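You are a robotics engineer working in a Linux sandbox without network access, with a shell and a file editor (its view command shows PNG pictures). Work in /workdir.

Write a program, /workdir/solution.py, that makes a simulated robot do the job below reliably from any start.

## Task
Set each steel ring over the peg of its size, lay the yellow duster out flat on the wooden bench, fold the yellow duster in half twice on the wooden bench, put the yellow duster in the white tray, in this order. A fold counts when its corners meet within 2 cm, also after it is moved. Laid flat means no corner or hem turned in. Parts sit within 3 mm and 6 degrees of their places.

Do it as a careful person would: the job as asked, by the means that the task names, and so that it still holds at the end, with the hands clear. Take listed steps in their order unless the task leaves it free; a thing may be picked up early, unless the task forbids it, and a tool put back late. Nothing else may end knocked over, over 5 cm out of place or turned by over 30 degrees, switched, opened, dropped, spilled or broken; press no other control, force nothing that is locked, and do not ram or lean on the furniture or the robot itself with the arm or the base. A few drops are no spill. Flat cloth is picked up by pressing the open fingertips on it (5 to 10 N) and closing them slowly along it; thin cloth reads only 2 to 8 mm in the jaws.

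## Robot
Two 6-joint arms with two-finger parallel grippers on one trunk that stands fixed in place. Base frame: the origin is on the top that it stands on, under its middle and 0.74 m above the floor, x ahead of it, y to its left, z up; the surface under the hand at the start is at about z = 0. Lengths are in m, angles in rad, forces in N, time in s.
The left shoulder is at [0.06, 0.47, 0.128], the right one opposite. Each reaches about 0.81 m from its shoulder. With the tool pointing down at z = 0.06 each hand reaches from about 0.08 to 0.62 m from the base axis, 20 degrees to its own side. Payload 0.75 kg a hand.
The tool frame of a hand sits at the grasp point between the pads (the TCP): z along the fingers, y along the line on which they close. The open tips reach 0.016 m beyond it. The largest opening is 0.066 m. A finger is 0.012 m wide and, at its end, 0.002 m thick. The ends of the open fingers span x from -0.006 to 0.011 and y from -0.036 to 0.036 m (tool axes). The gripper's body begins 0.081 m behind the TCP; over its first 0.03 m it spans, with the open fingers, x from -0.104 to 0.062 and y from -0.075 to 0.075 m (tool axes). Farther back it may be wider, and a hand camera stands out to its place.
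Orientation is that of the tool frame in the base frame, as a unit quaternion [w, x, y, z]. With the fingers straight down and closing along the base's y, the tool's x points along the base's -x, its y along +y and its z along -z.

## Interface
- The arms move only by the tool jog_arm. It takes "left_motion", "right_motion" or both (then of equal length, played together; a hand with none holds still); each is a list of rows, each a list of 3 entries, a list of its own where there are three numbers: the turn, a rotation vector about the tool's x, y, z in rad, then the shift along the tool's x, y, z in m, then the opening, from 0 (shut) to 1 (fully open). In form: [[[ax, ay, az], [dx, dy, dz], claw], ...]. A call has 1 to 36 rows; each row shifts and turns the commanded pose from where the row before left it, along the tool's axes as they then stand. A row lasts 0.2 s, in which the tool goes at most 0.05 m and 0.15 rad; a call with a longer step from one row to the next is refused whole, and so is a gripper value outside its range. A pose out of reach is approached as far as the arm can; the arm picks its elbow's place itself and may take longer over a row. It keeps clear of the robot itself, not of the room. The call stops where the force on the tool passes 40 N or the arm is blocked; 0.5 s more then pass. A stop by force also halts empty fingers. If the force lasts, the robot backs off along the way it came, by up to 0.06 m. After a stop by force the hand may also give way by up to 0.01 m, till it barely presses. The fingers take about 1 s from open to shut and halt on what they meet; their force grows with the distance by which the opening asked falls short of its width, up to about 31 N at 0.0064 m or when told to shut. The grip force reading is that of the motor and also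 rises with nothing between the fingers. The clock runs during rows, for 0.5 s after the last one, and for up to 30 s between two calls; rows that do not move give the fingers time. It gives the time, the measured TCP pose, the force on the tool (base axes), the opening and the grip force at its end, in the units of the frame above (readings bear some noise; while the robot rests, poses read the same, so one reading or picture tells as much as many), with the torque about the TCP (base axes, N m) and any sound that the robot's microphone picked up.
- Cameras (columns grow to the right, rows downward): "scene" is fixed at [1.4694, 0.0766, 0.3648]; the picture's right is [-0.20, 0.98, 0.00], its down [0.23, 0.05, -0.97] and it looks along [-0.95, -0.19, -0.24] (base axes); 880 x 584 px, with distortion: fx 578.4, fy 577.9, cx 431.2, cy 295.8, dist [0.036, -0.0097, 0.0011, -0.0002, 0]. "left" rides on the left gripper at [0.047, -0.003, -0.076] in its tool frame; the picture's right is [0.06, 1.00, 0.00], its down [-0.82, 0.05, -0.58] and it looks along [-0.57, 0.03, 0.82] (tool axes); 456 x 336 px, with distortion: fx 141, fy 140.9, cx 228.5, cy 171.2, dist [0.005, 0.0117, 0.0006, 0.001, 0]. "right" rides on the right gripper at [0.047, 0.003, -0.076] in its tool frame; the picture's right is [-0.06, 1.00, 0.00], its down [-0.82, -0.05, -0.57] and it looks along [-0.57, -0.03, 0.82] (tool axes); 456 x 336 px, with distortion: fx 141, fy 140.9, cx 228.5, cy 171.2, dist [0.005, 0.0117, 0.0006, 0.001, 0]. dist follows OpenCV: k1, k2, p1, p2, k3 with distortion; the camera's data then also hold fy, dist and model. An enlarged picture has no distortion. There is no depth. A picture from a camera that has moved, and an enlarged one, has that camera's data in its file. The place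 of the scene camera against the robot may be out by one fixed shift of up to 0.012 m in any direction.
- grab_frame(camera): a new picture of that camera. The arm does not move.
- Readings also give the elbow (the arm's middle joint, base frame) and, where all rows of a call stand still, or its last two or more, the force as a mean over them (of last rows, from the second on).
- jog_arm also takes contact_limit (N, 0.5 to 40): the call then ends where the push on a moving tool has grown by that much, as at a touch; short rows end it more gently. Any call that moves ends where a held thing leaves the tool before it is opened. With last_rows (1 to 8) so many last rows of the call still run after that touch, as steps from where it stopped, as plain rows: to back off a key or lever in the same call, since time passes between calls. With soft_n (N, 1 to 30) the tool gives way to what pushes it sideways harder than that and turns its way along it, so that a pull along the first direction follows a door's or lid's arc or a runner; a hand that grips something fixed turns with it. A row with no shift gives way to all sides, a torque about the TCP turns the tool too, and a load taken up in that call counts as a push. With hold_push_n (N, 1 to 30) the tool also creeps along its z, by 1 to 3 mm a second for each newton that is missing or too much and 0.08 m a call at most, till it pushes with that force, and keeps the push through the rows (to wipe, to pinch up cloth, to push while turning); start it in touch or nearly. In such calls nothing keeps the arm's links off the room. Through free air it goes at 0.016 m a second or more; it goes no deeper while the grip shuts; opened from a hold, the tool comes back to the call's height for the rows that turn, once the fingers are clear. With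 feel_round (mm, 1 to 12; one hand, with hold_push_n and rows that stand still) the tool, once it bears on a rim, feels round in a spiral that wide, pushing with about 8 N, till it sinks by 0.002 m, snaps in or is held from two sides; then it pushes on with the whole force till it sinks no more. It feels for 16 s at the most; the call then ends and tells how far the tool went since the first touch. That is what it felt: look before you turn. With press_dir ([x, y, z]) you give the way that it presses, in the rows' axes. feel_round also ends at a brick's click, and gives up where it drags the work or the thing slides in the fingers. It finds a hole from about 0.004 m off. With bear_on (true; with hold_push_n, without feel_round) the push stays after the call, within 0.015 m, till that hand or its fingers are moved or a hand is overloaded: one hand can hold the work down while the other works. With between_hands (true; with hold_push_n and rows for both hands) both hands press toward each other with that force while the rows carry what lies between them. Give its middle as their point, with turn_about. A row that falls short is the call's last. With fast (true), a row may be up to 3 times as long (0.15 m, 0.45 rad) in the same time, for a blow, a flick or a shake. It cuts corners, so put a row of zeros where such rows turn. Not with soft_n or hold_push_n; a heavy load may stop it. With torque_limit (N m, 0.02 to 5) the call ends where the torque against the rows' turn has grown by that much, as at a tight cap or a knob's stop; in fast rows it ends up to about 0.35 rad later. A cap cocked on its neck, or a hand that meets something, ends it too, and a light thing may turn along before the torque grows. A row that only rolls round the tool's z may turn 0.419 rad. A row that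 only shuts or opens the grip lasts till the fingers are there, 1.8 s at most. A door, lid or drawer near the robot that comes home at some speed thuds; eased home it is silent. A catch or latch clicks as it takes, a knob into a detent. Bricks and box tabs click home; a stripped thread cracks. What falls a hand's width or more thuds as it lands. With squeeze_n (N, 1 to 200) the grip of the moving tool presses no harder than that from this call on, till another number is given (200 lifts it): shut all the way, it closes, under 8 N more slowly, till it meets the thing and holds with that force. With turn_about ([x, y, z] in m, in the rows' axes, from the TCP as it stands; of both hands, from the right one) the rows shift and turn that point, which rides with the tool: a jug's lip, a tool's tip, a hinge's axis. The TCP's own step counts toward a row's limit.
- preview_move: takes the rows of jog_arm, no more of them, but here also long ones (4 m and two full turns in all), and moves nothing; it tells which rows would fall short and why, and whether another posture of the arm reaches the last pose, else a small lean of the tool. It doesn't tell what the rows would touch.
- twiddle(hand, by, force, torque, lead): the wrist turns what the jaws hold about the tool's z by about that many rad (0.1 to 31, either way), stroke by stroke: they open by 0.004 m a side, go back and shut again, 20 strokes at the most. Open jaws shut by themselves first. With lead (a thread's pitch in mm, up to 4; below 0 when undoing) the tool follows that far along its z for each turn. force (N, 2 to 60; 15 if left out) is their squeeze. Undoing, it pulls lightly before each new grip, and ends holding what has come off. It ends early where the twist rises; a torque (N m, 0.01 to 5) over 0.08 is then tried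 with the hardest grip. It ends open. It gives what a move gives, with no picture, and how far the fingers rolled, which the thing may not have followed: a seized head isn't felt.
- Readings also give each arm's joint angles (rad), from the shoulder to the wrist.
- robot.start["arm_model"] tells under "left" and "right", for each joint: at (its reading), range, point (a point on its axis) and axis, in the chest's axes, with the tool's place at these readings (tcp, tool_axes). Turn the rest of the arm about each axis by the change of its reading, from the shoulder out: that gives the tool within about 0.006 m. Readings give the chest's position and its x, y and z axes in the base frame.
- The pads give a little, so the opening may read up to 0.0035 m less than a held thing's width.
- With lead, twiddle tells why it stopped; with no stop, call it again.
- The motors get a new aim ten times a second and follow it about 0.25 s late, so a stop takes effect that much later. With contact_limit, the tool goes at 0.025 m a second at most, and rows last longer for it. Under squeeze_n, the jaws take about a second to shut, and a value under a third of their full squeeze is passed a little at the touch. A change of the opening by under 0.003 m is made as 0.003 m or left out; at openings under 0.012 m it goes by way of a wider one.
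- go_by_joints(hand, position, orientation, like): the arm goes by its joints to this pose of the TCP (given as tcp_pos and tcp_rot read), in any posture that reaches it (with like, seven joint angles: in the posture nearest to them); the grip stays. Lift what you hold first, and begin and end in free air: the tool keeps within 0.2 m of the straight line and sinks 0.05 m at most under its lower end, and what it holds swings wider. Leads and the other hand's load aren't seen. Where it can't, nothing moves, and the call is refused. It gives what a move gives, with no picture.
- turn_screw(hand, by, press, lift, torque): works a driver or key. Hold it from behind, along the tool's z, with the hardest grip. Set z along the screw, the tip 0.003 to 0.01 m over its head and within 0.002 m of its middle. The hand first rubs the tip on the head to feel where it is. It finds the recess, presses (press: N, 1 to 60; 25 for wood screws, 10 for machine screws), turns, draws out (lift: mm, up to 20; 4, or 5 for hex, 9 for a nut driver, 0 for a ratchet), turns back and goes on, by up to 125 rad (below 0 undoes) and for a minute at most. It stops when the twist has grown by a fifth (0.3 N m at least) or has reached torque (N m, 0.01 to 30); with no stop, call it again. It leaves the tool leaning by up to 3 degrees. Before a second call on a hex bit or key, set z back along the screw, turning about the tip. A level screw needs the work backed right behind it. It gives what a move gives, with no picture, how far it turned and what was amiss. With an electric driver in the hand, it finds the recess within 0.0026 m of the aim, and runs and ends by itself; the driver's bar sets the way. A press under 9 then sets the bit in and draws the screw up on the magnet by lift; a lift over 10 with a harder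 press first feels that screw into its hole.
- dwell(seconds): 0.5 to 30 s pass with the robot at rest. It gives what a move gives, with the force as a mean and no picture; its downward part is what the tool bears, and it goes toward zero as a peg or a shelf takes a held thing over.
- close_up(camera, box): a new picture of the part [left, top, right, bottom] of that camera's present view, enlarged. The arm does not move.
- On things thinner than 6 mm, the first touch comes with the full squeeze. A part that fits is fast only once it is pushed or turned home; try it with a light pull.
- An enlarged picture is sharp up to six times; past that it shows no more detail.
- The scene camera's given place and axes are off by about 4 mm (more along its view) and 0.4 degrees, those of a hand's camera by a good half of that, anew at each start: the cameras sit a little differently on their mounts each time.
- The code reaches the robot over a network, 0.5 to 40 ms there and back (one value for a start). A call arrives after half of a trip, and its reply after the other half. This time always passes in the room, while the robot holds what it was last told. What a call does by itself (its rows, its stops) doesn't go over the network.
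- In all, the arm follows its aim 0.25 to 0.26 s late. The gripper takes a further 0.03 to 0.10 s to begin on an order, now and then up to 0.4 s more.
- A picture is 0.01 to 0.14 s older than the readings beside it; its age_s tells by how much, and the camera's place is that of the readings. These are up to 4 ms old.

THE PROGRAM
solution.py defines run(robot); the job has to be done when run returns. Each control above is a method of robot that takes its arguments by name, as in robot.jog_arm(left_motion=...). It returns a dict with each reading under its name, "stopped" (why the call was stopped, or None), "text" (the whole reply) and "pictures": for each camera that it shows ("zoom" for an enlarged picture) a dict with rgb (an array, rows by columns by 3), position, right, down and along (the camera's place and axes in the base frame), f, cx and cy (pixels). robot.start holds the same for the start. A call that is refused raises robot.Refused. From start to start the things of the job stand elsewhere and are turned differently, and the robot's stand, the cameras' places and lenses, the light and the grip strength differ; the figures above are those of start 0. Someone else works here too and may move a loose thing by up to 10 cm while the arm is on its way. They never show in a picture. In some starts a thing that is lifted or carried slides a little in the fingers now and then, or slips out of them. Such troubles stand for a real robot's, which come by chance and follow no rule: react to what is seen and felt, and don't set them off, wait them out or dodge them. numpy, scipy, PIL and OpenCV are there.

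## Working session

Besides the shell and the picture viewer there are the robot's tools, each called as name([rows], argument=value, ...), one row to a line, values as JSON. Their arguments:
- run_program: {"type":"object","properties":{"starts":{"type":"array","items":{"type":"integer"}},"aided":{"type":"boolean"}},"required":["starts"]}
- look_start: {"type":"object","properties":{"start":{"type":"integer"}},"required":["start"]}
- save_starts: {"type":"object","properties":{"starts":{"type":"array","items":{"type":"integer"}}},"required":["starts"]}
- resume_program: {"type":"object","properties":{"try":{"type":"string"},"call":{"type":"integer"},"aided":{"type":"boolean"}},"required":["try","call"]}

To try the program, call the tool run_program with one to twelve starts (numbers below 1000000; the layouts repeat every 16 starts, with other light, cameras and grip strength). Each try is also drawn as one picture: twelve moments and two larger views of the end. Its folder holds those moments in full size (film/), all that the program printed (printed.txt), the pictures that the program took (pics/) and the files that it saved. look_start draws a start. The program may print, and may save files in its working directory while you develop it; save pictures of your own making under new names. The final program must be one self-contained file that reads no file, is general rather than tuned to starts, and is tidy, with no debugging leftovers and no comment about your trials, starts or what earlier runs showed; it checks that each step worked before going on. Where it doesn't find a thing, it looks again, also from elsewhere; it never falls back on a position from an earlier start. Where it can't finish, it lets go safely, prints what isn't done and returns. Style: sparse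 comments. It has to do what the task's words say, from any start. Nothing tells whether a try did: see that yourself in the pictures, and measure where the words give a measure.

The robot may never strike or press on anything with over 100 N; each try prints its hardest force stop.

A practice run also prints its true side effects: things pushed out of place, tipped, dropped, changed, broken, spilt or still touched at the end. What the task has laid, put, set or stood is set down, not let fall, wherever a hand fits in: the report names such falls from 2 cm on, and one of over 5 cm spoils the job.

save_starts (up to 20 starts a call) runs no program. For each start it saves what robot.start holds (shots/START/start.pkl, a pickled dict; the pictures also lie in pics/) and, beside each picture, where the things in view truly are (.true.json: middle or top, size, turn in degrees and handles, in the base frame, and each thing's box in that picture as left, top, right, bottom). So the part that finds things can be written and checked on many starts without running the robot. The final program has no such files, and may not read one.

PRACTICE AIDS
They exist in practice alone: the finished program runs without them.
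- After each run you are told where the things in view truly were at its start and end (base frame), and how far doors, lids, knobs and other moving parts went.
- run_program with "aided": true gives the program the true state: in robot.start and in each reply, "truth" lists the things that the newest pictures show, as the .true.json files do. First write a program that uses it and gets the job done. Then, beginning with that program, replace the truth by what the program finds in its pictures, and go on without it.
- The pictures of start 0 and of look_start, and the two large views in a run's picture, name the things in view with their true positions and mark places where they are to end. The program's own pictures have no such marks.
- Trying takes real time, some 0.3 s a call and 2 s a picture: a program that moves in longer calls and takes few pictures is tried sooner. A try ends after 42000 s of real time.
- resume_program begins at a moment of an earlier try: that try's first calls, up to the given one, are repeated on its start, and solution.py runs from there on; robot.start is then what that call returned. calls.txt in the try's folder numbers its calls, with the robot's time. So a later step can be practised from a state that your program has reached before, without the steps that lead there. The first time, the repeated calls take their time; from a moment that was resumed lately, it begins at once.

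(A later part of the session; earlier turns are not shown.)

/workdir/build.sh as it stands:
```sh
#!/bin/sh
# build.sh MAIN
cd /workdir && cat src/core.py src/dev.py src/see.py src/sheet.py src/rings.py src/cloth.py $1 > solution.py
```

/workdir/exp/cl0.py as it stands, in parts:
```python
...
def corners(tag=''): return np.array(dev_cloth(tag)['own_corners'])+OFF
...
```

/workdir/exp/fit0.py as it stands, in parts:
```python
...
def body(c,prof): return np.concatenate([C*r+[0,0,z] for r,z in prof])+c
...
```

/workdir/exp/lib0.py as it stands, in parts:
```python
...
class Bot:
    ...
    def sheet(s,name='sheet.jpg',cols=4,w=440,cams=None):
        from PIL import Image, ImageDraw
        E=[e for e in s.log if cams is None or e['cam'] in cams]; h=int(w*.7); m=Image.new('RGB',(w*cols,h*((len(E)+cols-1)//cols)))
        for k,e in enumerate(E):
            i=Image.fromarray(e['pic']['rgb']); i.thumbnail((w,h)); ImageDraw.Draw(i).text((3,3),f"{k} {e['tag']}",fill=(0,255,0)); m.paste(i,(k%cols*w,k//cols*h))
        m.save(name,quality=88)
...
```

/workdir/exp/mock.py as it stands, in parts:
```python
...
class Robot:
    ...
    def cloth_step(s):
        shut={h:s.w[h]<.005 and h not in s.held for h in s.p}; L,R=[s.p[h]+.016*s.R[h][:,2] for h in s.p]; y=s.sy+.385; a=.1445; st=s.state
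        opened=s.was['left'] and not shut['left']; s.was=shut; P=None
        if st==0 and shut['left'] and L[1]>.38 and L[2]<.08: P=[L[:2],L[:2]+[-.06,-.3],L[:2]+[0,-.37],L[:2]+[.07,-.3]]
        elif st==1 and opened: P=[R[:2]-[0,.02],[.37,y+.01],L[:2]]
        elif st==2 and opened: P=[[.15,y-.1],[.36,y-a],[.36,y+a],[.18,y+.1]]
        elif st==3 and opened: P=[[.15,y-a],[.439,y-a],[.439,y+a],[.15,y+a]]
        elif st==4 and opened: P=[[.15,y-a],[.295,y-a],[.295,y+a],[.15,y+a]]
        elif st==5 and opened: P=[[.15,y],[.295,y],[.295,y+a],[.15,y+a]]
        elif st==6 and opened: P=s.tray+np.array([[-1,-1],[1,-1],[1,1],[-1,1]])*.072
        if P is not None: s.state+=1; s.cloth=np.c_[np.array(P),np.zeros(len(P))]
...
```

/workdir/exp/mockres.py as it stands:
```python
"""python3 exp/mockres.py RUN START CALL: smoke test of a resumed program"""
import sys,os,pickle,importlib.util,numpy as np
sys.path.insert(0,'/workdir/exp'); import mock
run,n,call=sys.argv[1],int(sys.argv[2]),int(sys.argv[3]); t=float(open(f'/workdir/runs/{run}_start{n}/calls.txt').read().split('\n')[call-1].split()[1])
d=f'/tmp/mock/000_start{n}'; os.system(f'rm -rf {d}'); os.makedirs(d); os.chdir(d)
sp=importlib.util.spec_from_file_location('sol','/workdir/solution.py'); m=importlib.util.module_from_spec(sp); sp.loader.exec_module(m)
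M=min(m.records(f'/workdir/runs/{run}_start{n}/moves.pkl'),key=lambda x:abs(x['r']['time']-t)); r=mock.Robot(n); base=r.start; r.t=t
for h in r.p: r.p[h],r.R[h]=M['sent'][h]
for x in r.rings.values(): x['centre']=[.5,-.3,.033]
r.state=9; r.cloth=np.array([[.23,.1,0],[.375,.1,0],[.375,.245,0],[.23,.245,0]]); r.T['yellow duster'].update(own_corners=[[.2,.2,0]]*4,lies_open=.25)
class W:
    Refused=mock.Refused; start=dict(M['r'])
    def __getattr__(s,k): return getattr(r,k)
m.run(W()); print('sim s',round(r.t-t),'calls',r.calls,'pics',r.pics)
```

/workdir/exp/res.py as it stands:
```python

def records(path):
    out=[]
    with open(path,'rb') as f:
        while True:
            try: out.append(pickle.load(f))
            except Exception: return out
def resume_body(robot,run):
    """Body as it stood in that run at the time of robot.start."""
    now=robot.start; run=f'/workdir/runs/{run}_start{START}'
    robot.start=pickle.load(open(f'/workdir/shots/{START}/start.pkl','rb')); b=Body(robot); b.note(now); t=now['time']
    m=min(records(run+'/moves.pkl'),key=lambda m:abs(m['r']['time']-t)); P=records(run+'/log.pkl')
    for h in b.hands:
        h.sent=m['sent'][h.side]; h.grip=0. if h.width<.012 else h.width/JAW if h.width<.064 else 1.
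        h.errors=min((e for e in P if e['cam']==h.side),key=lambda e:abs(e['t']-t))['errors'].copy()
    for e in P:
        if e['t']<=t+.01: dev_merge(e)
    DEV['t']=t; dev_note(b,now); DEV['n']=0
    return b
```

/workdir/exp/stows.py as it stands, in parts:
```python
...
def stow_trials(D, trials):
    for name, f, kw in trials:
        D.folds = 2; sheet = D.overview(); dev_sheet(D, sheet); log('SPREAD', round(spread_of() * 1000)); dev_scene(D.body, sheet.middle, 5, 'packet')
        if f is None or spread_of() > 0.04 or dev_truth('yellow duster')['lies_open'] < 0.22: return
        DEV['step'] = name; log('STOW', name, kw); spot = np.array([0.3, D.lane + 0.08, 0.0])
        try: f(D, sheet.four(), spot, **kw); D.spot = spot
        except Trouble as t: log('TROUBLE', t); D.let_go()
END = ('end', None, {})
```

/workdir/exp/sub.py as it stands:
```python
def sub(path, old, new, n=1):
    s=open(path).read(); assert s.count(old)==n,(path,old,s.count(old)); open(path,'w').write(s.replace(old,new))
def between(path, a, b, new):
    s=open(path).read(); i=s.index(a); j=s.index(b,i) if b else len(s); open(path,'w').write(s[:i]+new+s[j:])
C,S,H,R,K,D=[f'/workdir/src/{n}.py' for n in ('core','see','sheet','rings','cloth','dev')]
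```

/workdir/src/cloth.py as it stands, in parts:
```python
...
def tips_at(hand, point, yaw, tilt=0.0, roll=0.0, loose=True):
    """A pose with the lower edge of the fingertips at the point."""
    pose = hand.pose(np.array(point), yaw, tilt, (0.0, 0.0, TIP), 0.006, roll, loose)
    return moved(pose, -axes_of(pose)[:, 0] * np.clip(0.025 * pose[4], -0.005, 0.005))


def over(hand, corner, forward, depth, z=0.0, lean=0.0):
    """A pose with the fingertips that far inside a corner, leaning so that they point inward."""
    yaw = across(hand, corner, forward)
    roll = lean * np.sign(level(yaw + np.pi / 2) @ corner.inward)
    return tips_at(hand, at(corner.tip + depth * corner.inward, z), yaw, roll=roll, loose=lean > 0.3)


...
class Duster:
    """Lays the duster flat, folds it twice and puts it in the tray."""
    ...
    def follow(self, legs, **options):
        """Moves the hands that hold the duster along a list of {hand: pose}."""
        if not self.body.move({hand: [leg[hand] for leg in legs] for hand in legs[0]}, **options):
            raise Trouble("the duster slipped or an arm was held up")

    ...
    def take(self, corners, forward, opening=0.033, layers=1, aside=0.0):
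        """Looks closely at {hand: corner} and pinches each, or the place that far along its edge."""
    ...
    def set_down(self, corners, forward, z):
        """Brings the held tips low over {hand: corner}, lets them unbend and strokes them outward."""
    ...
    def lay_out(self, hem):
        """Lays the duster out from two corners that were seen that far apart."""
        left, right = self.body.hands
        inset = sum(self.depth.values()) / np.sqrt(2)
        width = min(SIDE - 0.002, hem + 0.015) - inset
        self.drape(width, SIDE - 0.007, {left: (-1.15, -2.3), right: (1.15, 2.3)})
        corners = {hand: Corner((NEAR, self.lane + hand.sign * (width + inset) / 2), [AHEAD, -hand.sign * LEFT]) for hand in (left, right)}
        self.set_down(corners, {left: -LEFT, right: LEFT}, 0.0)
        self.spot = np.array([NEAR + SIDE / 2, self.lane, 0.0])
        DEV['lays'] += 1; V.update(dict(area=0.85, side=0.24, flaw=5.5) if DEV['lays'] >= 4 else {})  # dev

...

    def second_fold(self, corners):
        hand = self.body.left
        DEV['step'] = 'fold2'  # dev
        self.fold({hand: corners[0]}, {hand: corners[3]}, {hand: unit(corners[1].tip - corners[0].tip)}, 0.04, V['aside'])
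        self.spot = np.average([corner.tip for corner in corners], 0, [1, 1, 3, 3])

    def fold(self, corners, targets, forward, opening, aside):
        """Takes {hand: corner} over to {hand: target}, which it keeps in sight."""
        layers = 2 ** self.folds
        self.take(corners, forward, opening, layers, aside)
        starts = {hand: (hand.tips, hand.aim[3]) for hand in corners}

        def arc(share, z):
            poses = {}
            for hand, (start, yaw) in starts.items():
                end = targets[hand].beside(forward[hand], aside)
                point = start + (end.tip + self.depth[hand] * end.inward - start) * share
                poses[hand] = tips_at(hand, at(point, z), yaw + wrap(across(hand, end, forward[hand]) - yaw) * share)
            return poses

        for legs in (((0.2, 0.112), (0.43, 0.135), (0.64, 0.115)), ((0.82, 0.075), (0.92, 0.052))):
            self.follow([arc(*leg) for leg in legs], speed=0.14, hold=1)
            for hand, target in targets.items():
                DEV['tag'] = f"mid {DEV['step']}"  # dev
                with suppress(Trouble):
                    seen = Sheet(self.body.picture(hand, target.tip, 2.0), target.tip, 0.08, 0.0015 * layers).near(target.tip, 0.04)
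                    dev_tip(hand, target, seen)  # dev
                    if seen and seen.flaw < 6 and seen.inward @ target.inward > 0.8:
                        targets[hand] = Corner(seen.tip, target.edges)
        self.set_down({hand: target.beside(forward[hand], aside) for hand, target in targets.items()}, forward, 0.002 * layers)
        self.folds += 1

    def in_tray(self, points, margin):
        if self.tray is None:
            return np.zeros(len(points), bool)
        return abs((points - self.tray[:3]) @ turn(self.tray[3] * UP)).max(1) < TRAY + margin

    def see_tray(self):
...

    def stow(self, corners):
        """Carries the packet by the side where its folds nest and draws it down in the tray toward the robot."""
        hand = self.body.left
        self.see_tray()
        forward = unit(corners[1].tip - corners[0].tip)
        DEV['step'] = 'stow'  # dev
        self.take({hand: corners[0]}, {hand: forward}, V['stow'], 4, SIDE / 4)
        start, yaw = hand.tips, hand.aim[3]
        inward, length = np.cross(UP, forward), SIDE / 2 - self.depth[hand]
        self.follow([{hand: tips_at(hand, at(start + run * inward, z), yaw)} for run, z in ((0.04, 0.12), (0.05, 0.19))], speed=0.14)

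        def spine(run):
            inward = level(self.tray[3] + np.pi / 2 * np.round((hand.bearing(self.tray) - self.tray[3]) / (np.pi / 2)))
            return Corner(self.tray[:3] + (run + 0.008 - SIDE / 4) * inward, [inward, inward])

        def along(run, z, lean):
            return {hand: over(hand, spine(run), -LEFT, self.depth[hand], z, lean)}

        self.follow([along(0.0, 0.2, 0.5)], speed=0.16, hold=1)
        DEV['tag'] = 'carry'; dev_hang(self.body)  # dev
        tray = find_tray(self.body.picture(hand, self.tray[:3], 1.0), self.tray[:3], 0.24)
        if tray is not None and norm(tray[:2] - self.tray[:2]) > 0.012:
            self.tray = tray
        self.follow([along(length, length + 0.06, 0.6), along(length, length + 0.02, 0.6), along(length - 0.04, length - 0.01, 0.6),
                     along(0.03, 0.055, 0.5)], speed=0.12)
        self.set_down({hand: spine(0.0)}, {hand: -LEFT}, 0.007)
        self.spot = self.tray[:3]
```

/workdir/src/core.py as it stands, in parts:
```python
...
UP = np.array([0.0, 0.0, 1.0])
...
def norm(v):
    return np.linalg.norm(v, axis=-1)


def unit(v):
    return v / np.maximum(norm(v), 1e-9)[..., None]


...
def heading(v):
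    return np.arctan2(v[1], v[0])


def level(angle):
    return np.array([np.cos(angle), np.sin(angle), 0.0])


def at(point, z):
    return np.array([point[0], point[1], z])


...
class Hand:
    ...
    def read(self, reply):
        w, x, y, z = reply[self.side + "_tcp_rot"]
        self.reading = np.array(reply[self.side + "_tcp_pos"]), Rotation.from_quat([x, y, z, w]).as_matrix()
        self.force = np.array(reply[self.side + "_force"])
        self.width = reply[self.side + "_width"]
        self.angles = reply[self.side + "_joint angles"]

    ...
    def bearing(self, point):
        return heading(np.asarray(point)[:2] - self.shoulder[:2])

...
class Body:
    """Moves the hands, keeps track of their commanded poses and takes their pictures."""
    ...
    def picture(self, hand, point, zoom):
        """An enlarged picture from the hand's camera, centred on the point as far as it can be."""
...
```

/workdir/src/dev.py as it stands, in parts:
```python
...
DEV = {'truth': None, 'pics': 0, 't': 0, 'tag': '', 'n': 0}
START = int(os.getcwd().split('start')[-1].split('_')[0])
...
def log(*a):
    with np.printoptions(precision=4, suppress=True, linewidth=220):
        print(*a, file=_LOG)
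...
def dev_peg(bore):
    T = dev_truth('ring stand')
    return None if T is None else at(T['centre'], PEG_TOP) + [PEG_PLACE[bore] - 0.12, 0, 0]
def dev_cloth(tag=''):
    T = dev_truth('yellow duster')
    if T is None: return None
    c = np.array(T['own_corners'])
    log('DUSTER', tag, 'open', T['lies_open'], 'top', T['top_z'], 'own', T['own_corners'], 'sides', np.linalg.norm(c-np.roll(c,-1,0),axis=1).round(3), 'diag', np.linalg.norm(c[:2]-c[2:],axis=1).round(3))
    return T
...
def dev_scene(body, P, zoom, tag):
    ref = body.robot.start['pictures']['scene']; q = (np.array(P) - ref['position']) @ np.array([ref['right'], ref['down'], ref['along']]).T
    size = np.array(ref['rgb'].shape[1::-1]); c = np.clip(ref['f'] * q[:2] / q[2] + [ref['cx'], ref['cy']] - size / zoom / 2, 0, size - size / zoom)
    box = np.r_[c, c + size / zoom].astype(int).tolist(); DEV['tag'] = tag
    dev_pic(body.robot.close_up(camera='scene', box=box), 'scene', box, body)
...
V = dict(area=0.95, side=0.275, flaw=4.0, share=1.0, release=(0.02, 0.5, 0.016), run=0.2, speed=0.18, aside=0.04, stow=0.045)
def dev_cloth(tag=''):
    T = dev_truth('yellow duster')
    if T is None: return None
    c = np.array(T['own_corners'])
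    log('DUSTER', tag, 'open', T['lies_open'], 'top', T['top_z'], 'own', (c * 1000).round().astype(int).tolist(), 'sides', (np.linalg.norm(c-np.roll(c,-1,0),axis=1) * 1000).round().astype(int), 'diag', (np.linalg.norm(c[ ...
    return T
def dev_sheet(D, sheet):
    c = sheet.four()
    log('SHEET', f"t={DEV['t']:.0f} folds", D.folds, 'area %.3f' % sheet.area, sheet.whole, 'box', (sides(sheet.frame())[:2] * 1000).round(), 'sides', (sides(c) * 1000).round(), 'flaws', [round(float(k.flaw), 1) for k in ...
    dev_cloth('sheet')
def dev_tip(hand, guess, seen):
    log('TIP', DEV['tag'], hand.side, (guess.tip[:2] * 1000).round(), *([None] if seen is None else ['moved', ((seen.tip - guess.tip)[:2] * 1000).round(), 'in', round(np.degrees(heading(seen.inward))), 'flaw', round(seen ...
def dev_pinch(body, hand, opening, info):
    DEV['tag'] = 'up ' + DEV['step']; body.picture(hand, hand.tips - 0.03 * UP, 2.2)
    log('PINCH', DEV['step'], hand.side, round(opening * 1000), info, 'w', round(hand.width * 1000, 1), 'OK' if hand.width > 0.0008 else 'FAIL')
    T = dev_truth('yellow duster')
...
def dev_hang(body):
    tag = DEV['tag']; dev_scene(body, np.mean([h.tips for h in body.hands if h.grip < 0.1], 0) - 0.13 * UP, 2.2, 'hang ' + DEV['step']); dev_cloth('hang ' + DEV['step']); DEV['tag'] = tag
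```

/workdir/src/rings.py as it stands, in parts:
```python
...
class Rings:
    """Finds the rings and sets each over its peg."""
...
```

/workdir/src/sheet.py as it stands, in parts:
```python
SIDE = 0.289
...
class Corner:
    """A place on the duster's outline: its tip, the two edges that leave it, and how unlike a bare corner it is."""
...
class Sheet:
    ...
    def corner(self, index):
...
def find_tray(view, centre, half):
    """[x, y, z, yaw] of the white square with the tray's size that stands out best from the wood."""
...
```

resume_program(try="runs/016_start39", call=306, aided=true)

```text
start 39: the program ran to its end; ended at 387 s after 29 calls; force stops 0; side effects: none; picture: runs/019_start39/film.png
truly, at the start (base frame, m): eight millimetre setting ring middle [0.464, -0.198, 0.017], turned -150.0 degrees; twelve millimetre setting ring middle [0.688, -0.231, 0.017], turned -68.0 degrees; sixteen millimetre setting ring middle [0.542, -0.191, 0.017], turned -29.0 degrees; twenty millimetre setting ring middle [0.38, -0.135, 0.017], turned -128.0 degrees; twenty-four millimetre setting ring middle [0.466, -0.077, 0.007], turned 33.0 degrees; thirty millimetre setting ring middle [0.664, -0.139, 0.017], turned -76.0 degrees; yellow duster middle [0.492, 0.07, 0.018], its own corners [[0.483, -0.016, 0.001], [0.403, 0.088, 0.002], [0.43, 0.113, 0.012], [0.552, 0.102, 0.003]], 24% lying open; wooden bench top [0.335, -0.05, 0.0], turned 90.0 degrees; white tray top [0.593, 0.354, 0.003], turned 88.0 degrees; blue t-shirt middle [0.338, -0.522, 0.044], its own corners (two of the hem, then the upper outer ends) [[0.33, -0.428, 0.003], [0.356, -0.532, 0.002], [0.209, -0.441, 0.012], [0.397, -0.453, 0.001]], the middle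 of its top edge [0.306, -0.632, 0.005], 12% lying open; duster tray middle [0.593, 0.354, 0.011], turned 88.0 degrees; ring stand middle [0.53, -0.3, 0.027], turned 90.0 degrees
truly, at the end (base frame, m): eight millimetre setting ring middle [0.664, -0.299, 0.033], turned -164.0 degrees; twelve millimetre setting ring middle [0.623, -0.3, 0.033], turned -73.0 degrees; sixteen millimetre setting ring middle [0.578, -0.299, 0.033], turned -39.0 degrees; twenty millimetre setting ring middle [0.527, -0.299, 0.033], turned -159.0 degrees; twenty-four millimetre setting ring middle [0.472, -0.3, 0.033], turned -8.0 degrees; thirty millimetre setting ring middle [0.41, -0.299, 0.033], turned -79.0 degrees; yellow duster middle [0.609, 0.36, 0.008], its own corners [[0.688, 0.422, 0.005], [0.676, 0.413, 0.014], [0.664, 0.433, 0.005], [0.678, 0.429, 0.005]], 27% lying open; wooden bench top [0.335, -0.05, 0.0], turned 90.0 degrees; white tray top [0.593, 0.354, 0.003], turned 88.0 degrees; duster tray middle [0.593, 0.354, 0.011], turned 88.0 degrees; blue t-shirt middle [0.338, -0.522, 0.044], its own corners (two of the hem, then the upper outer ends) [[0.33, -0.428, 0.003], [0.356, -0.532, 0.002], [0.209, -0.441, 0.012], [0.397, -0.453, 0.001]], the middle of its top edge [0.306, -0.632, 0.005], 12% lying open; ring stand middle [0.529, -0.3, 0.027], turned 90.0 degrees; red kit board middle [0.53, -0.22, 0.008], turned 90.0 degrees
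```

```bash
cd /workdir; grep -E "^(STOW|TROUBLE|PINCH|SPREAD|Trace|DUSTER|SHEET|DOWN|   tray)" runs/019_start39/log.txt | cut -c1-170; python3 exp/util.py 4 450 '^(packet|hang|down|up|over|carry)' runs/019_start39
```

```text
SHEET t=355 folds 2 area 0.265 True box [154. 153.] sides [156. 152. 142. 151.] flaws [2.4, 1.5, 1.2, 2.7] all [(137, 91, 2.4), (293, 98, 1.5), (280, 250, 1.2), (138, 242
DUSTER sheet open 0.26 top 0.018 own [[145, 241, 2], [149, 232, 18], [146, 227, 1], [143, 222, 2]] sides [19 18  6 19] diag [14 20]
SPREAD 20
STOW stow {}
   tray 1.46 [0.5875 0.3545 0.022 ] 0
PINCH stow left 42 off [ 3.2 -1.7  2. ] F 10.6 w 2.4 OK
DUSTER hang stow open 0.09 top 0.212 own [[550, 415, 65], [619, 396, 91], [537, 425, 66], [540, 421, 70]] sides [76 90  6 13] diag [16 85]
   tray 0.09 [0.496  0.1325 0.022 ] 0
DOWN stow left [-0.7 -2.2  3.1] [ 5.  -1.3 -0.1] w 2.4
DUSTER down stow open 0.24 top 0.047 own [[687, 422, 5], [674, 412, 13], [664, 433, 5], [677, 429, 5]] sides [18 25 14 12] diag [25 19]
SHEET t=387 folds 2 area 0.268 True box [154. 157.] sides [147. 145. 155. 145.] flaws [0.8, 1.0, 3.8, 1.3] all [(530, 282, 0.8), (677, 275, 1.0), (683, 419, 3.8), (528, 4
DUSTER sheet open 0.27 top 0.021 own [[688, 422, 5], [676, 413, 14], [664, 433, 5], [678, 429, 5]] sides [17 25 15 12] diag [26 18]
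SPREAD 26
```

View /tmp/a.png

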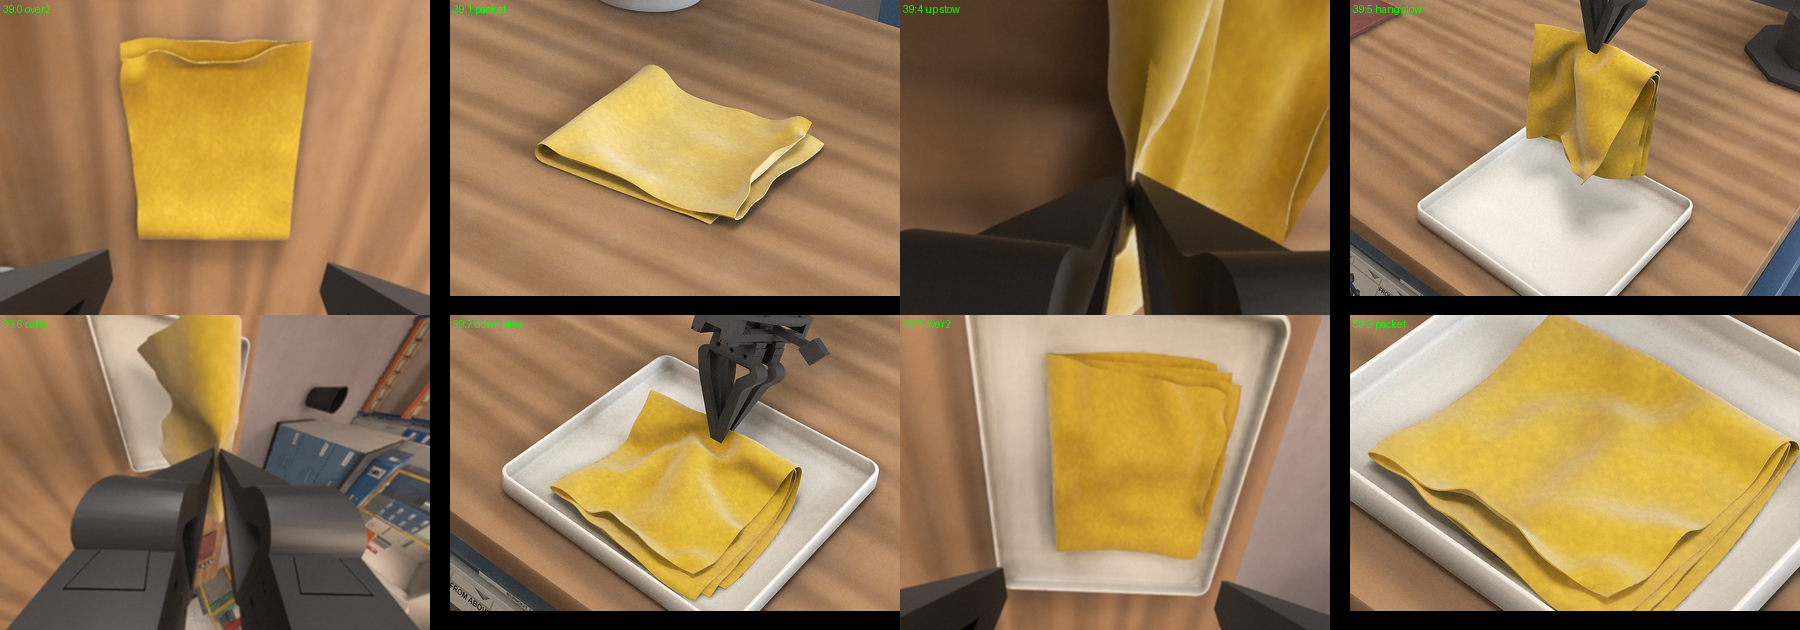

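```bash
cd /workdir && cat > exp/r4.py <<'E'
def run(robot):
    b=resume_body(robot,'016'); D=Duster(b,.085); D.spot=np.array([.215,.17,0]); V.update(share=1.0,stow=.042)
    try: stow_trials(D,[('spine',stow_side,dict(k=0,opening=.06)),('spine',stow_side,dict(k=0,opening=.06)),('corner',stow_side,dict(k=4,opening=.064)),END])
    except Exception: log(traceback.format_exc()); print(traceback.format_exc()[-300:])
E
cat exp/res.py exp/stows.py exp/r4.py > /tmp/m.py; ./build.sh /tmp/m.py
```

```text
(no output)
```

resume_program(try="runs/016_start39", call=306, aided=true)

```text
start 39: the program ran to its end; ended at 385 s after 28 calls; force stops 0; side effects: none; picture: runs/020_start39/film.png
truly, at the start (base frame, m): eight millimetre setting ring middle [0.464, -0.198, 0.017], turned -150.0 degrees; twelve millimetre setting ring middle [0.688, -0.231, 0.017], turned -68.0 degrees; sixteen millimetre setting ring middle [0.542, -0.191, 0.017], turned -29.0 degrees; twenty millimetre setting ring middle [0.38, -0.135, 0.017], turned -128.0 degrees; twenty-four millimetre setting ring middle [0.466, -0.077, 0.007], turned 33.0 degrees; thirty millimetre setting ring middle [0.664, -0.139, 0.017], turned -76.0 degrees; yellow duster middle [0.492, 0.07, 0.018], its own corners [[0.483, -0.016, 0.001], [0.403, 0.088, 0.002], [0.43, 0.113, 0.012], [0.552, 0.102, 0.003]], 24% lying open; wooden bench top [0.335, -0.05, 0.0], turned 90.0 degrees; white tray top [0.593, 0.354, 0.003], turned 88.0 degrees; blue t-shirt middle [0.338, -0.522, 0.044], its own corners (two of the hem, then the upper outer ends) [[0.33, -0.428, 0.003], [0.356, -0.532, 0.002], [0.209, -0.441, 0.012], [0.397, -0.453, 0.001]], the middle of its top edge [0.306, -0.632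, 0.005], 12% lying open; duster tray middle [0.593, 0.354, 0.011], turned 88.0 degrees; ring stand middle [0.53, -0.3, 0.027], turned 90.0 degrees
truly, at the end (base frame, m): eight millimetre setting ring middle [0.664, -0.299, 0.033], turned -164.0 degrees; twelve millimetre setting ring middle [0.623, -0.3, 0.033], turned -73.0 degrees; sixteen millimetre setting ring middle [0.578, -0.299, 0.033], turned -39.0 degrees; twenty millimetre setting ring middle [0.527, -0.299, 0.033], turned -159.0 degrees; twenty-four millimetre setting ring middle [0.472, -0.3, 0.033], turned -8.0 degrees; thirty millimetre setting ring middle [0.41, -0.299, 0.033], turned -79.0 degrees; yellow duster middle [0.289, 0.206, 0.014], its own corners [[0.207, 0.247, 0.001], [0.252, 0.249, 0.035], [0.245, 0.271, 0.006], [0.234, 0.238, 0.001]], 21% lying open; wooden bench top [0.335, -0.05, 0.0], turned 90.0 degrees; white tray top [0.593, 0.354, 0.003], turned 88.0 degrees; blue t-shirt middle [0.338, -0.522, 0.044], its own corners (two of the hem, then the upper outer ends) [[0.33, -0.428, 0.003], [0.356, -0.532, 0.002], [0.209, -0.441, 0.012], [0.397, -0.453, 0.001]], the middle of its top edge [0.306, -0.632, 0.005], 12% lying open; ring stand middle [0.529, -0.3, 0.027], turned 90.0 degrees; red kit board middle [0.53, -0.22, 0.008], turned 90.0 degrees
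```

```bash
cd /workdir; R=$(ls -d runs/*_start39 | tail -1); echo $R; grep -E "^(STOW|TROUBLE|PINCH|SPREAD|Trace|DUSTER|DOWN|   tray)" $R/log.txt | cut -c1-170; python3 exp/util.py 5 380 '^(packet|hang|down|up|over|carry)' $R
```

```text
runs/020_start39
DUSTER sheet open 0.26 top 0.018 own [[145, 241, 2], [149, 232, 18], [146, 227, 1], [143, 222, 2]] sides [19 18  6 19] diag [14 20]
SPREAD 20
STOW spine {'k': 0, 'opening': 0.06}
PINCH spine left 60 off [ 1.6 -1.9  2.3] F 9.0 w 7.9 OK
DUSTER hang open 0.12 top 0.185 own [[175, 246, 1], [165, 264, 55], [142, 221, 35], [193, 232, 1]] sides [58 53 62 23] diag [54 69]
DOWN spine left [ 3.2 -2.8  2.3] [-0.2  0.8  2.1] w 7.9
DUSTER down spine open 0.21 top 0.049 own [[207, 247, 1], [250, 245, 35], [243, 268, 7], [234, 238, 1]] sides [55 37 32 28] diag [42 38]
DUSTER sheet open 0.21 top 0.041 own [[207, 247, 1], [252, 249, 35], [245, 271, 6], [234, 238, 1]] sides [56 37 35 28] diag [45 40]
SPREAD 56
```

View /tmp/a.png

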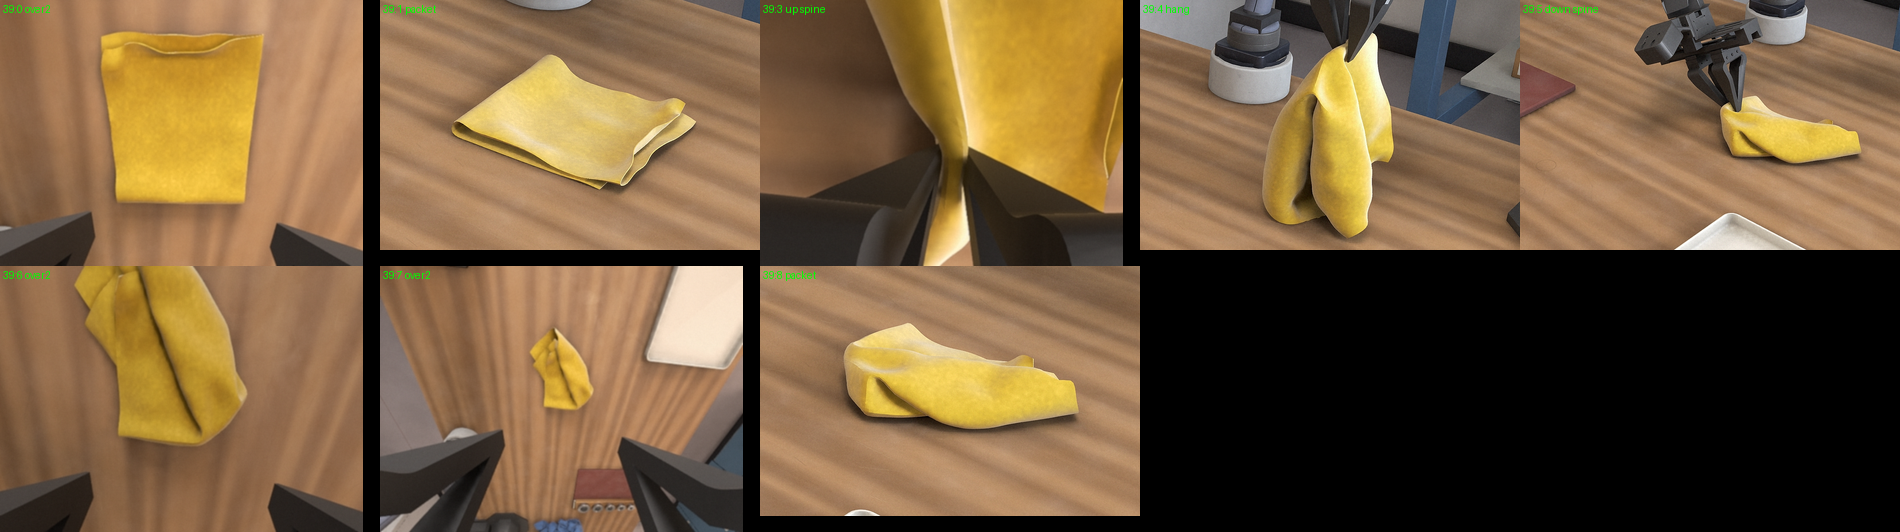

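```bash
cd /workdir
cat > /tmp/e.py <<'E'
exec(open('/workdir/exp/sub.py').read())
between(K,'    def stow(self',None,'''    def stow(self, corner, forward, via=()):
        """Tows the packet by the side where its folds nest along the bench and over the tray's rim."""
        hand = self.body.left
        self.see_tray()
        DEV['step'] = 'stow'  # dev
        self.take({hand: corner}, {hand: forward}, V['stow'], 4, SIDE / 4)
        tail = at(hand.tips, 0.0) - 0.08 * np.cross(UP, forward)

        def entry(run, z):
            way = level(self.tray[3] + np.pi / 2 * np.round((hand.bearing(self.tray) - self.tray[3]) / (np.pi / 2)))
            return at(self.tray[:3] + run * way, z + self.floor[hand])

        def tow(*points):
            nonlocal tail
            legs, last = [], hand.tips
            for goal in points:
                for point in np.linspace(last, goal, int(norm(goal - last) / 0.02) + 2)[1:]:
                    tail = at(point, 0.0) + 0.08 * unit(tail - at(point, 0.0))
                    legs.append({hand: tips_at(hand, point, heading(point - tail) - np.pi / 2)})
                last = goal
            self.follow(legs, speed=0.11, hold=1)

        tow(*via, entry(-0.32, 0.035), entry(-0.2, 0.04))
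        DEV['tag'] = 'carry'; dev_hang(self.body)  # dev
        tray = find_tray(self.body.picture(hand, self.tray[:3], 1.0), self.tray[:3], 0.24)
        if tray is not None and norm(tray[:2] - self.tray[:2]) > 0.012:
            self.tray = tray
        tow(entry(-0.15, 0.065), entry(-0.08, 0.065))
        dev_hang(self.body)  # dev
        tow(entry(0.03, 0.04))
        inward = unit(at(entry(-1.0, 0.0) - self.tray[:3], 0.0))
        self.set_down({hand: Corner(entry(SIDE / 4, 0.0), [inward, inward])}, {hand: np.cross(UP, inward)}, 0.007)
        self.spot = self.tray[:3]
''')
sub(K,'roll=roll, loose=lean > 0.3)','roll=roll, loose=lean > 0.3 or z > 0)')
E
python3 /tmp/e.py && cat > exp/r4.py <<'E'
def run(robot):
    b=resume_body(robot,'016'); D=Duster(b,.085); D.spot=np.array([.215,.17,0]); V.update(share=1.0,stow=.042,release=(0.02,0.0,0.018))
    via=[np.array([x,y,.035]) for x,y in ((.24,.05),(.3,.02),(.35,.06),(.34,.15),(.28,.27))]
    try: stow_trials(D,[('stow',lambda D,c,s:(D.stow(c[1],unit(c[0].tip-c[1].tip),via),s.__setitem__(slice(None),D.spot)),{}),END])
    except Exception: log(traceback.format_exc()); print(traceback.format_exc()[-300:])
E
cat exp/res.py exp/stows.py exp/r4.py > /tmp/m.py; ./build.sh /tmp/m.py;  python3 exp/mockres.py 016 39 306; grep -E "^(STOW|TROUBLE|PINCH|SPREAD|Trace|DOWN)" /tmp/mock/000_start39/log.txt | cut -c1-150; grep " L " /tmp/mock/000_start39/log.txt | tail -14 | cut -c1-80
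```

```text
sim s 45 calls 34 pics 13
SPREAD 0
STOW stow {}
PINCH stow left 42 off [ 0.   0.  -0.6] F 12.0 w 2.0 OK
DOWN stow left [-0.  0. -0.] [0 0 0] w 2.0
SPREAD 0
  [1s t=366.0 #12] L [0.285, 0.117, 0.015, -3.097, -0.0, -0.154] e [0.0, 0.0, -0
  [1s t=368.5 #13] L [0.284, 0.138, 0.015, -3.097, -0.0, -0.154] e [0.0, 0.0, 0.
  [1s t=369.6 #14] L [0.283, 0.163, 0.065, -3.097, -0.0, -0.154] e [0.0, 0.0, 0.
  [1s t=377.3 #16] L [0.331, 0.167, 0.051, -0.671, -0.0, 0.0] e [0.0, 0.0, 0.0][
  [1s t=383.2 #17] L [0.374, 0.341, 0.057, -0.979, -0.0, 0.0] e [0.0, 0.0, 0.0][
  [1s t=385.3 #20] L [0.494, 0.341, 0.082, -1.416, -0.0, -0.0] e [0.0, 0.0, 0.0]
  [1s t=387.2 #22] L [0.604, 0.341, 0.057, -1.526, -0.0, -0.0] e [0.0, 0.0, 0.0]
  [1s t=387.9 #23] L [0.608, 0.341, 0.056, -1.571, -0.0, -0.0] e [0.0, 0.0, 0.0]
  [1s t=388.6 #24] L [0.608, 0.341, 0.044, -1.571, -0.0, -0.0] e [0.0, 0.0, 0.0]
  [1s t=389.3 #26] L [0.608, 0.341, 0.044, -1.571, -0.0, -0.0] e [0.0, 0.0, 0.0]
  [1s t=391.2 #27] L [0.63, 0.345, 0.084, -1.568, 0.001, -0.0] e [0.0, 0.0, 0.0]
  [1s t=393.1 #28] L [0.555, 0.34, 0.241, -1.571, 0.019, 0.078] e [0.0, 0.0, 0.0
  [1s t=396.0 #30] L [0.3, 0.094, 0.241, -1.571, -0.0, -0.0] e [0.0, 0.0, 0.0][0
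  [1s t=398.1 #32] L [0.25, 0.212, 0.415, -1.571, 0.099, 0.068] e [0.0, 0.0, 0.0
```

resume_program(try="runs/016_start39", call=306, aided=true)

```text
start 39: the program ran to its end; ended at 396 s after 31 calls; force stops 0; side effects: none; picture: runs/021_start39/film.png
truly, at the start (base frame, m): eight millimetre setting ring middle [0.464, -0.198, 0.017], turned -150.0 degrees; twelve millimetre setting ring middle [0.688, -0.231, 0.017], turned -68.0 degrees; sixteen millimetre setting ring middle [0.542, -0.191, 0.017], turned -29.0 degrees; twenty millimetre setting ring middle [0.38, -0.135, 0.017], turned -128.0 degrees; twenty-four millimetre setting ring middle [0.466, -0.077, 0.007], turned 33.0 degrees; thirty millimetre setting ring middle [0.664, -0.139, 0.017], turned -76.0 degrees; yellow duster middle [0.492, 0.07, 0.018], its own corners [[0.483, -0.016, 0.001], [0.403, 0.088, 0.002], [0.43, 0.113, 0.012], [0.552, 0.102, 0.003]], 24% lying open; wooden bench top [0.335, -0.05, 0.0], turned 90.0 degrees; white tray top [0.593, 0.354, 0.003], turned 88.0 degrees; blue t-shirt middle [0.338, -0.522, 0.044], its own corners (two of the hem, then the upper outer ends) [[0.33, -0.428, 0.003], [0.356, -0.532, 0.002], [0.209, -0.441, 0.012], [0.397, -0.453, 0.001]], the middle of its top edge [0.306, -0.632, 0.005], 12% lying open; duster tray middle [0.593, 0.354, 0.011], turned 88.0 degrees; ring stand middle [0.53, -0.3, 0.027], turned 90.0 degrees
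truly, at the end (base frame, m): eight millimetre setting ring middle [0.664, -0.299, 0.033], turned -164.0 degrees; twelve millimetre setting ring middle [0.623, -0.3, 0.033], turned -73.0 degrees; sixteen millimetre setting ring middle [0.578, -0.299, 0.033], turned -39.0 degrees; twenty millimetre setting ring middle [0.527, -0.299, 0.033], turned -159.0 degrees; twenty-four millimetre setting ring middle [0.472, -0.3, 0.033], turned -8.0 degrees; thirty millimetre setting ring middle [0.41, -0.299, 0.033], turned -79.0 degrees; yellow duster middle [0.579, 0.35, 0.007], its own corners [[0.511, 0.28, 0.007], [0.517, 0.285, 0.018], [0.516, 0.278, 0.005], [0.519, 0.276, 0.006]], 25% lying open; wooden bench top [0.335, -0.05, 0.0], turned 90.0 degrees; white tray top [0.593, 0.354, 0.003], turned 88.0 degrees; duster tray middle [0.593, 0.354, 0.011], turned 88.0 degrees; blue t-shirt middle [0.338, -0.522, 0.044], its own corners (two of the hem, then the upper outer ends) [[0.33, -0.428, 0.003], [0.356, -0.532, 0.002], [0.209, -0.441, 0.012], [0.397, -0.453, 0.001]], the middle of its top edge [0.306, -0.632, 0.005], 12% lying open; ring stand middle [0.529, -0.3, 0.027], turned 90.0 degrees; red kit board middle [0.53, -0.22, 0.008], turned 90.0 degrees
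```

```bash
cd /workdir; R=$(ls -d runs/*_start39 | tail -1); echo $R; grep -E "^(STOW|TROUBLE|PINCH|SPREAD|Trace|DUSTER|DOWN|   tray)" $R/log.txt | cut -c1-170; python3 exp/util.py 4 420 '^(packet|hang|down|up|over.*#[1-9]|carry)' $R
```

```text
runs/021_start39
DUSTER sheet open 0.26 top 0.018 own [[145, 241, 2], [149, 232, 18], [146, 227, 1], [143, 222, 2]] sides [19 18  6 19] diag [14 20]
SPREAD 20
STOW stow {}
   tray 1.47 [0.5875 0.3545 0.022 ] 0
PINCH stow left 42 off [ 2.3 -1.8  2.3] F 6.7 w 2.4 OK
DUSTER hang stow open 0.23 top 0.06 own [[328, 231, 1], [333, 240, 17], [339, 237, 1], [345, 237, 1]] sides [19 17  6 18] diag [13 20]
   tray 0.22 [0.577 0.344 0.022] 0
DUSTER hang stow open 0.21 top 0.082 own [[408, 276, 1], [414, 280, 14], [418, 276, 1], [422, 273, 1]] sides [15 14  5 14] diag [10 17]
DOWN stow left [1.3 1.3 0.6] [-13.8   1.6  -0.6] w 2.4
DUSTER down stow open 0.23 top 0.048 own [[511, 280, 7], [516, 285, 18], [516, 278, 5], [519, 276, 6]] sides [13 15  4  9] diag [ 6 15]
DUSTER sheet open 0.25 top 0.024 own [[511, 280, 7], [517, 285, 18], [516, 278, 5], [519, 276, 6]] sides [13 15  4  9] diag [ 6 15]
SPREAD 15
```

View /tmp/a.png

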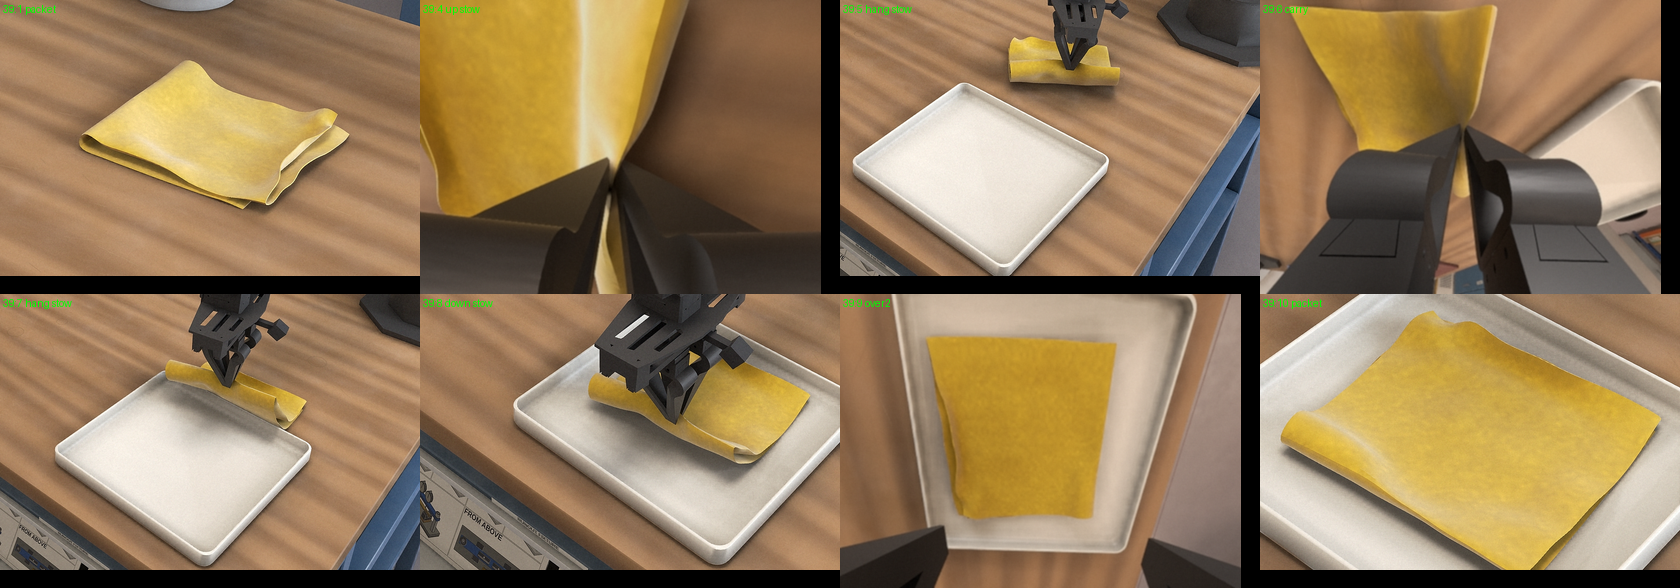

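```bash
cd /workdir
cat > /tmp/e.py <<'E'
exec(open('/workdir/exp/sub.py').read())
between(K,'    def stow(self',None,'''    def stow(self, corners):
        """Tows the packet by the side where its folds nest along the bench and over the tray's rim."""
        hand, forward = self.body.left, unit(corners[2].tip - corners[3].tip)
        self.see_tray()
        DEV['step'] = 'stow'  # dev
        self.take({hand: corners[3]}, {hand: forward}, V['stow'], 4, SIDE / 4)
        way = level(self.tray[3] + np.pi / 2 * np.round((hand.bearing(self.tray) - self.tray[3]) / (np.pi / 2)))
        path = [hand.tips] + [at(self.tray[:3] + run * way, z + self.floor[hand])
                              for run, z in ((-0.33, 0.035), (-0.22, 0.04), (-0.15, 0.065), (-0.08, 0.065), (0.035, 0.04))]
        tail, legs = at(hand.tips, 0.0) - 0.08 * np.cross(UP, forward), []
        for first, last in zip(path, path[1:]):
            for point in np.linspace(first, last, int(norm(last - first) / 0.02) + 2)[1:]:
                tail = at(point, 0.0) + 0.08 * unit(tail - at(point, 0.0))
                legs.append({hand: tips_at(hand, point, heading(point - tail) - np.pi / 2)})
        self.follow(legs, speed=0.11)
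        release, V['release'] = V['release'], (0.02, 0.0, 0.018)  # dev
        self.set_down({hand: Corner(self.tray[:3] + (SIDE / 4 + 0.008) * way, [-way, -way])}, {hand: np.cross(way, UP)}, 0.007)
        V['release'] = release  # dev
        self.spot = self.tray[:3]
''')
between(K,'    def second_fold(self','    def fold(self','''    def second_fold(self, corners):
        hand = self.body.left
        DEV['step'] = 'fold2'  # dev
        self.fold({hand: corners[3]}, {hand: corners[0]}, {hand: unit(corners[2].tip - corners[3].tip)}, V['second'], V['aside'])
        self.spot = np.average([corner.tip for corner in corners], 0, [3, 3, 1, 1])

''')
sub(K,"V.update(dict(area=0.85, side=0.24, flaw=5.5) if DEV['lays'] >= 4 else {})","V.update(dict(area=0.9, side=0.255, flaw=5.5) if DEV['lays'] >= 3 else {})")
sub(D,'''    dev_cloth('sheet')
''','''    dev_cloth('sheet')
    if D.folds or sheet.area > 0.9:
        for k in ((0, 1, 2, 3), (0, 3), (0, 1, 2, 3) if D.in_tray(sheet.outline, 0.03).any() else (0,))[D.folds]:
            DEV['tag'] = f'zoom{D.folds} {k}'; D.body.picture(D.body.left, c[k].tip + 0.015 * c[k].inward, 6.0)
        dev_scene(D.body, sheet.middle, 2.6 + D.folds, f'state{D.folds}')
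''')
E
python3 /tmp/e.py && cat > exp/m1.py <<'E'


ORDER = [48, 51, 53, 54, 56, 57, 58, 59, 60, 61, 62, 63]
def variant(i):
    V.update(area=0.95, side=0.272, flaw=4.2, share=1.0, release=((0.012, 0, 0.012), (0.02, 0.5, 0.016), (0.028, 0, 0.016), (0.02, 0, 0.008))[i % 4], aside=0.07,
             run=0.18, speed=0.15, second=(0.042, 0.048)[i // 4 % 2], stow=0.042); DEV['lays'] = 0; log('V', V)
def run(robot):
    body = Body(robot); DEV['truth'] = robot.start.get('truth'); DEV['limit'] = 115 * 60; i = ORDER.index(START) if START in ORDER else 0
    rings = Rings(body)
    try:
        try: rings.run()
        except Exception: log(traceback.format_exc()); print(traceback.format_exc()[-150:])
        log('SEATED', rings.seated, DEV['t'], 'OFF', None if dev_peg(30) is None else rings.stand.place[:3] - dev_peg(30))
        duster = Duster(body, rings.stand.place[1] + 0.385)
        for cycle in range(4):
            variant(i + 5 * cycle); duster.done = False; duster.folds = 0
            duster.run(); log('DONE', duster.done, DEV['t'])
            if time.time() - _T0 > 90 * 60 or DEV.get('once'): break
    except SystemExit: pass
    except Exception: log(traceback.format_exc()); print(traceback.format_exc()[-150:])
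E
sed -i 's/^\( *\)print("Trying again:", trouble)/\1pass  # PRINT/' src/rings.py src/cloth.py
sed -i 's/P=\[\[.15,y\],\[.295,y\],\[.295,y+a\],\[.15,y+a\]\]/P=[[.15,y-a],[.295,y-a],[.295,y],[.15,y]]/; s/L\[1\]>.38 and L\[2\]<.08/L[1]>.36 and L[2]<.08/' exp/mock.py
./build.sh exp/m1.py; python3 exp/mock.py 5 10 9 6 2>&1 | tail -12; grep -h TROUBLE /tmp/mock/000_start{5,10,9,6}/log.txt | sort | uniq -c
```

```text
5 time 301 calls 298 pics 107 cpu 17 rings 6 cloth state 7
10 time 282 calls 282 pics 104 cpu 16 rings 6 cloth state 7
9 time 303 calls 292 pics 101 cpu 15 rings 6 cloth state 7
6 time 299 calls 297 pics 106 cpu 17 rings 6 cloth state 7
```

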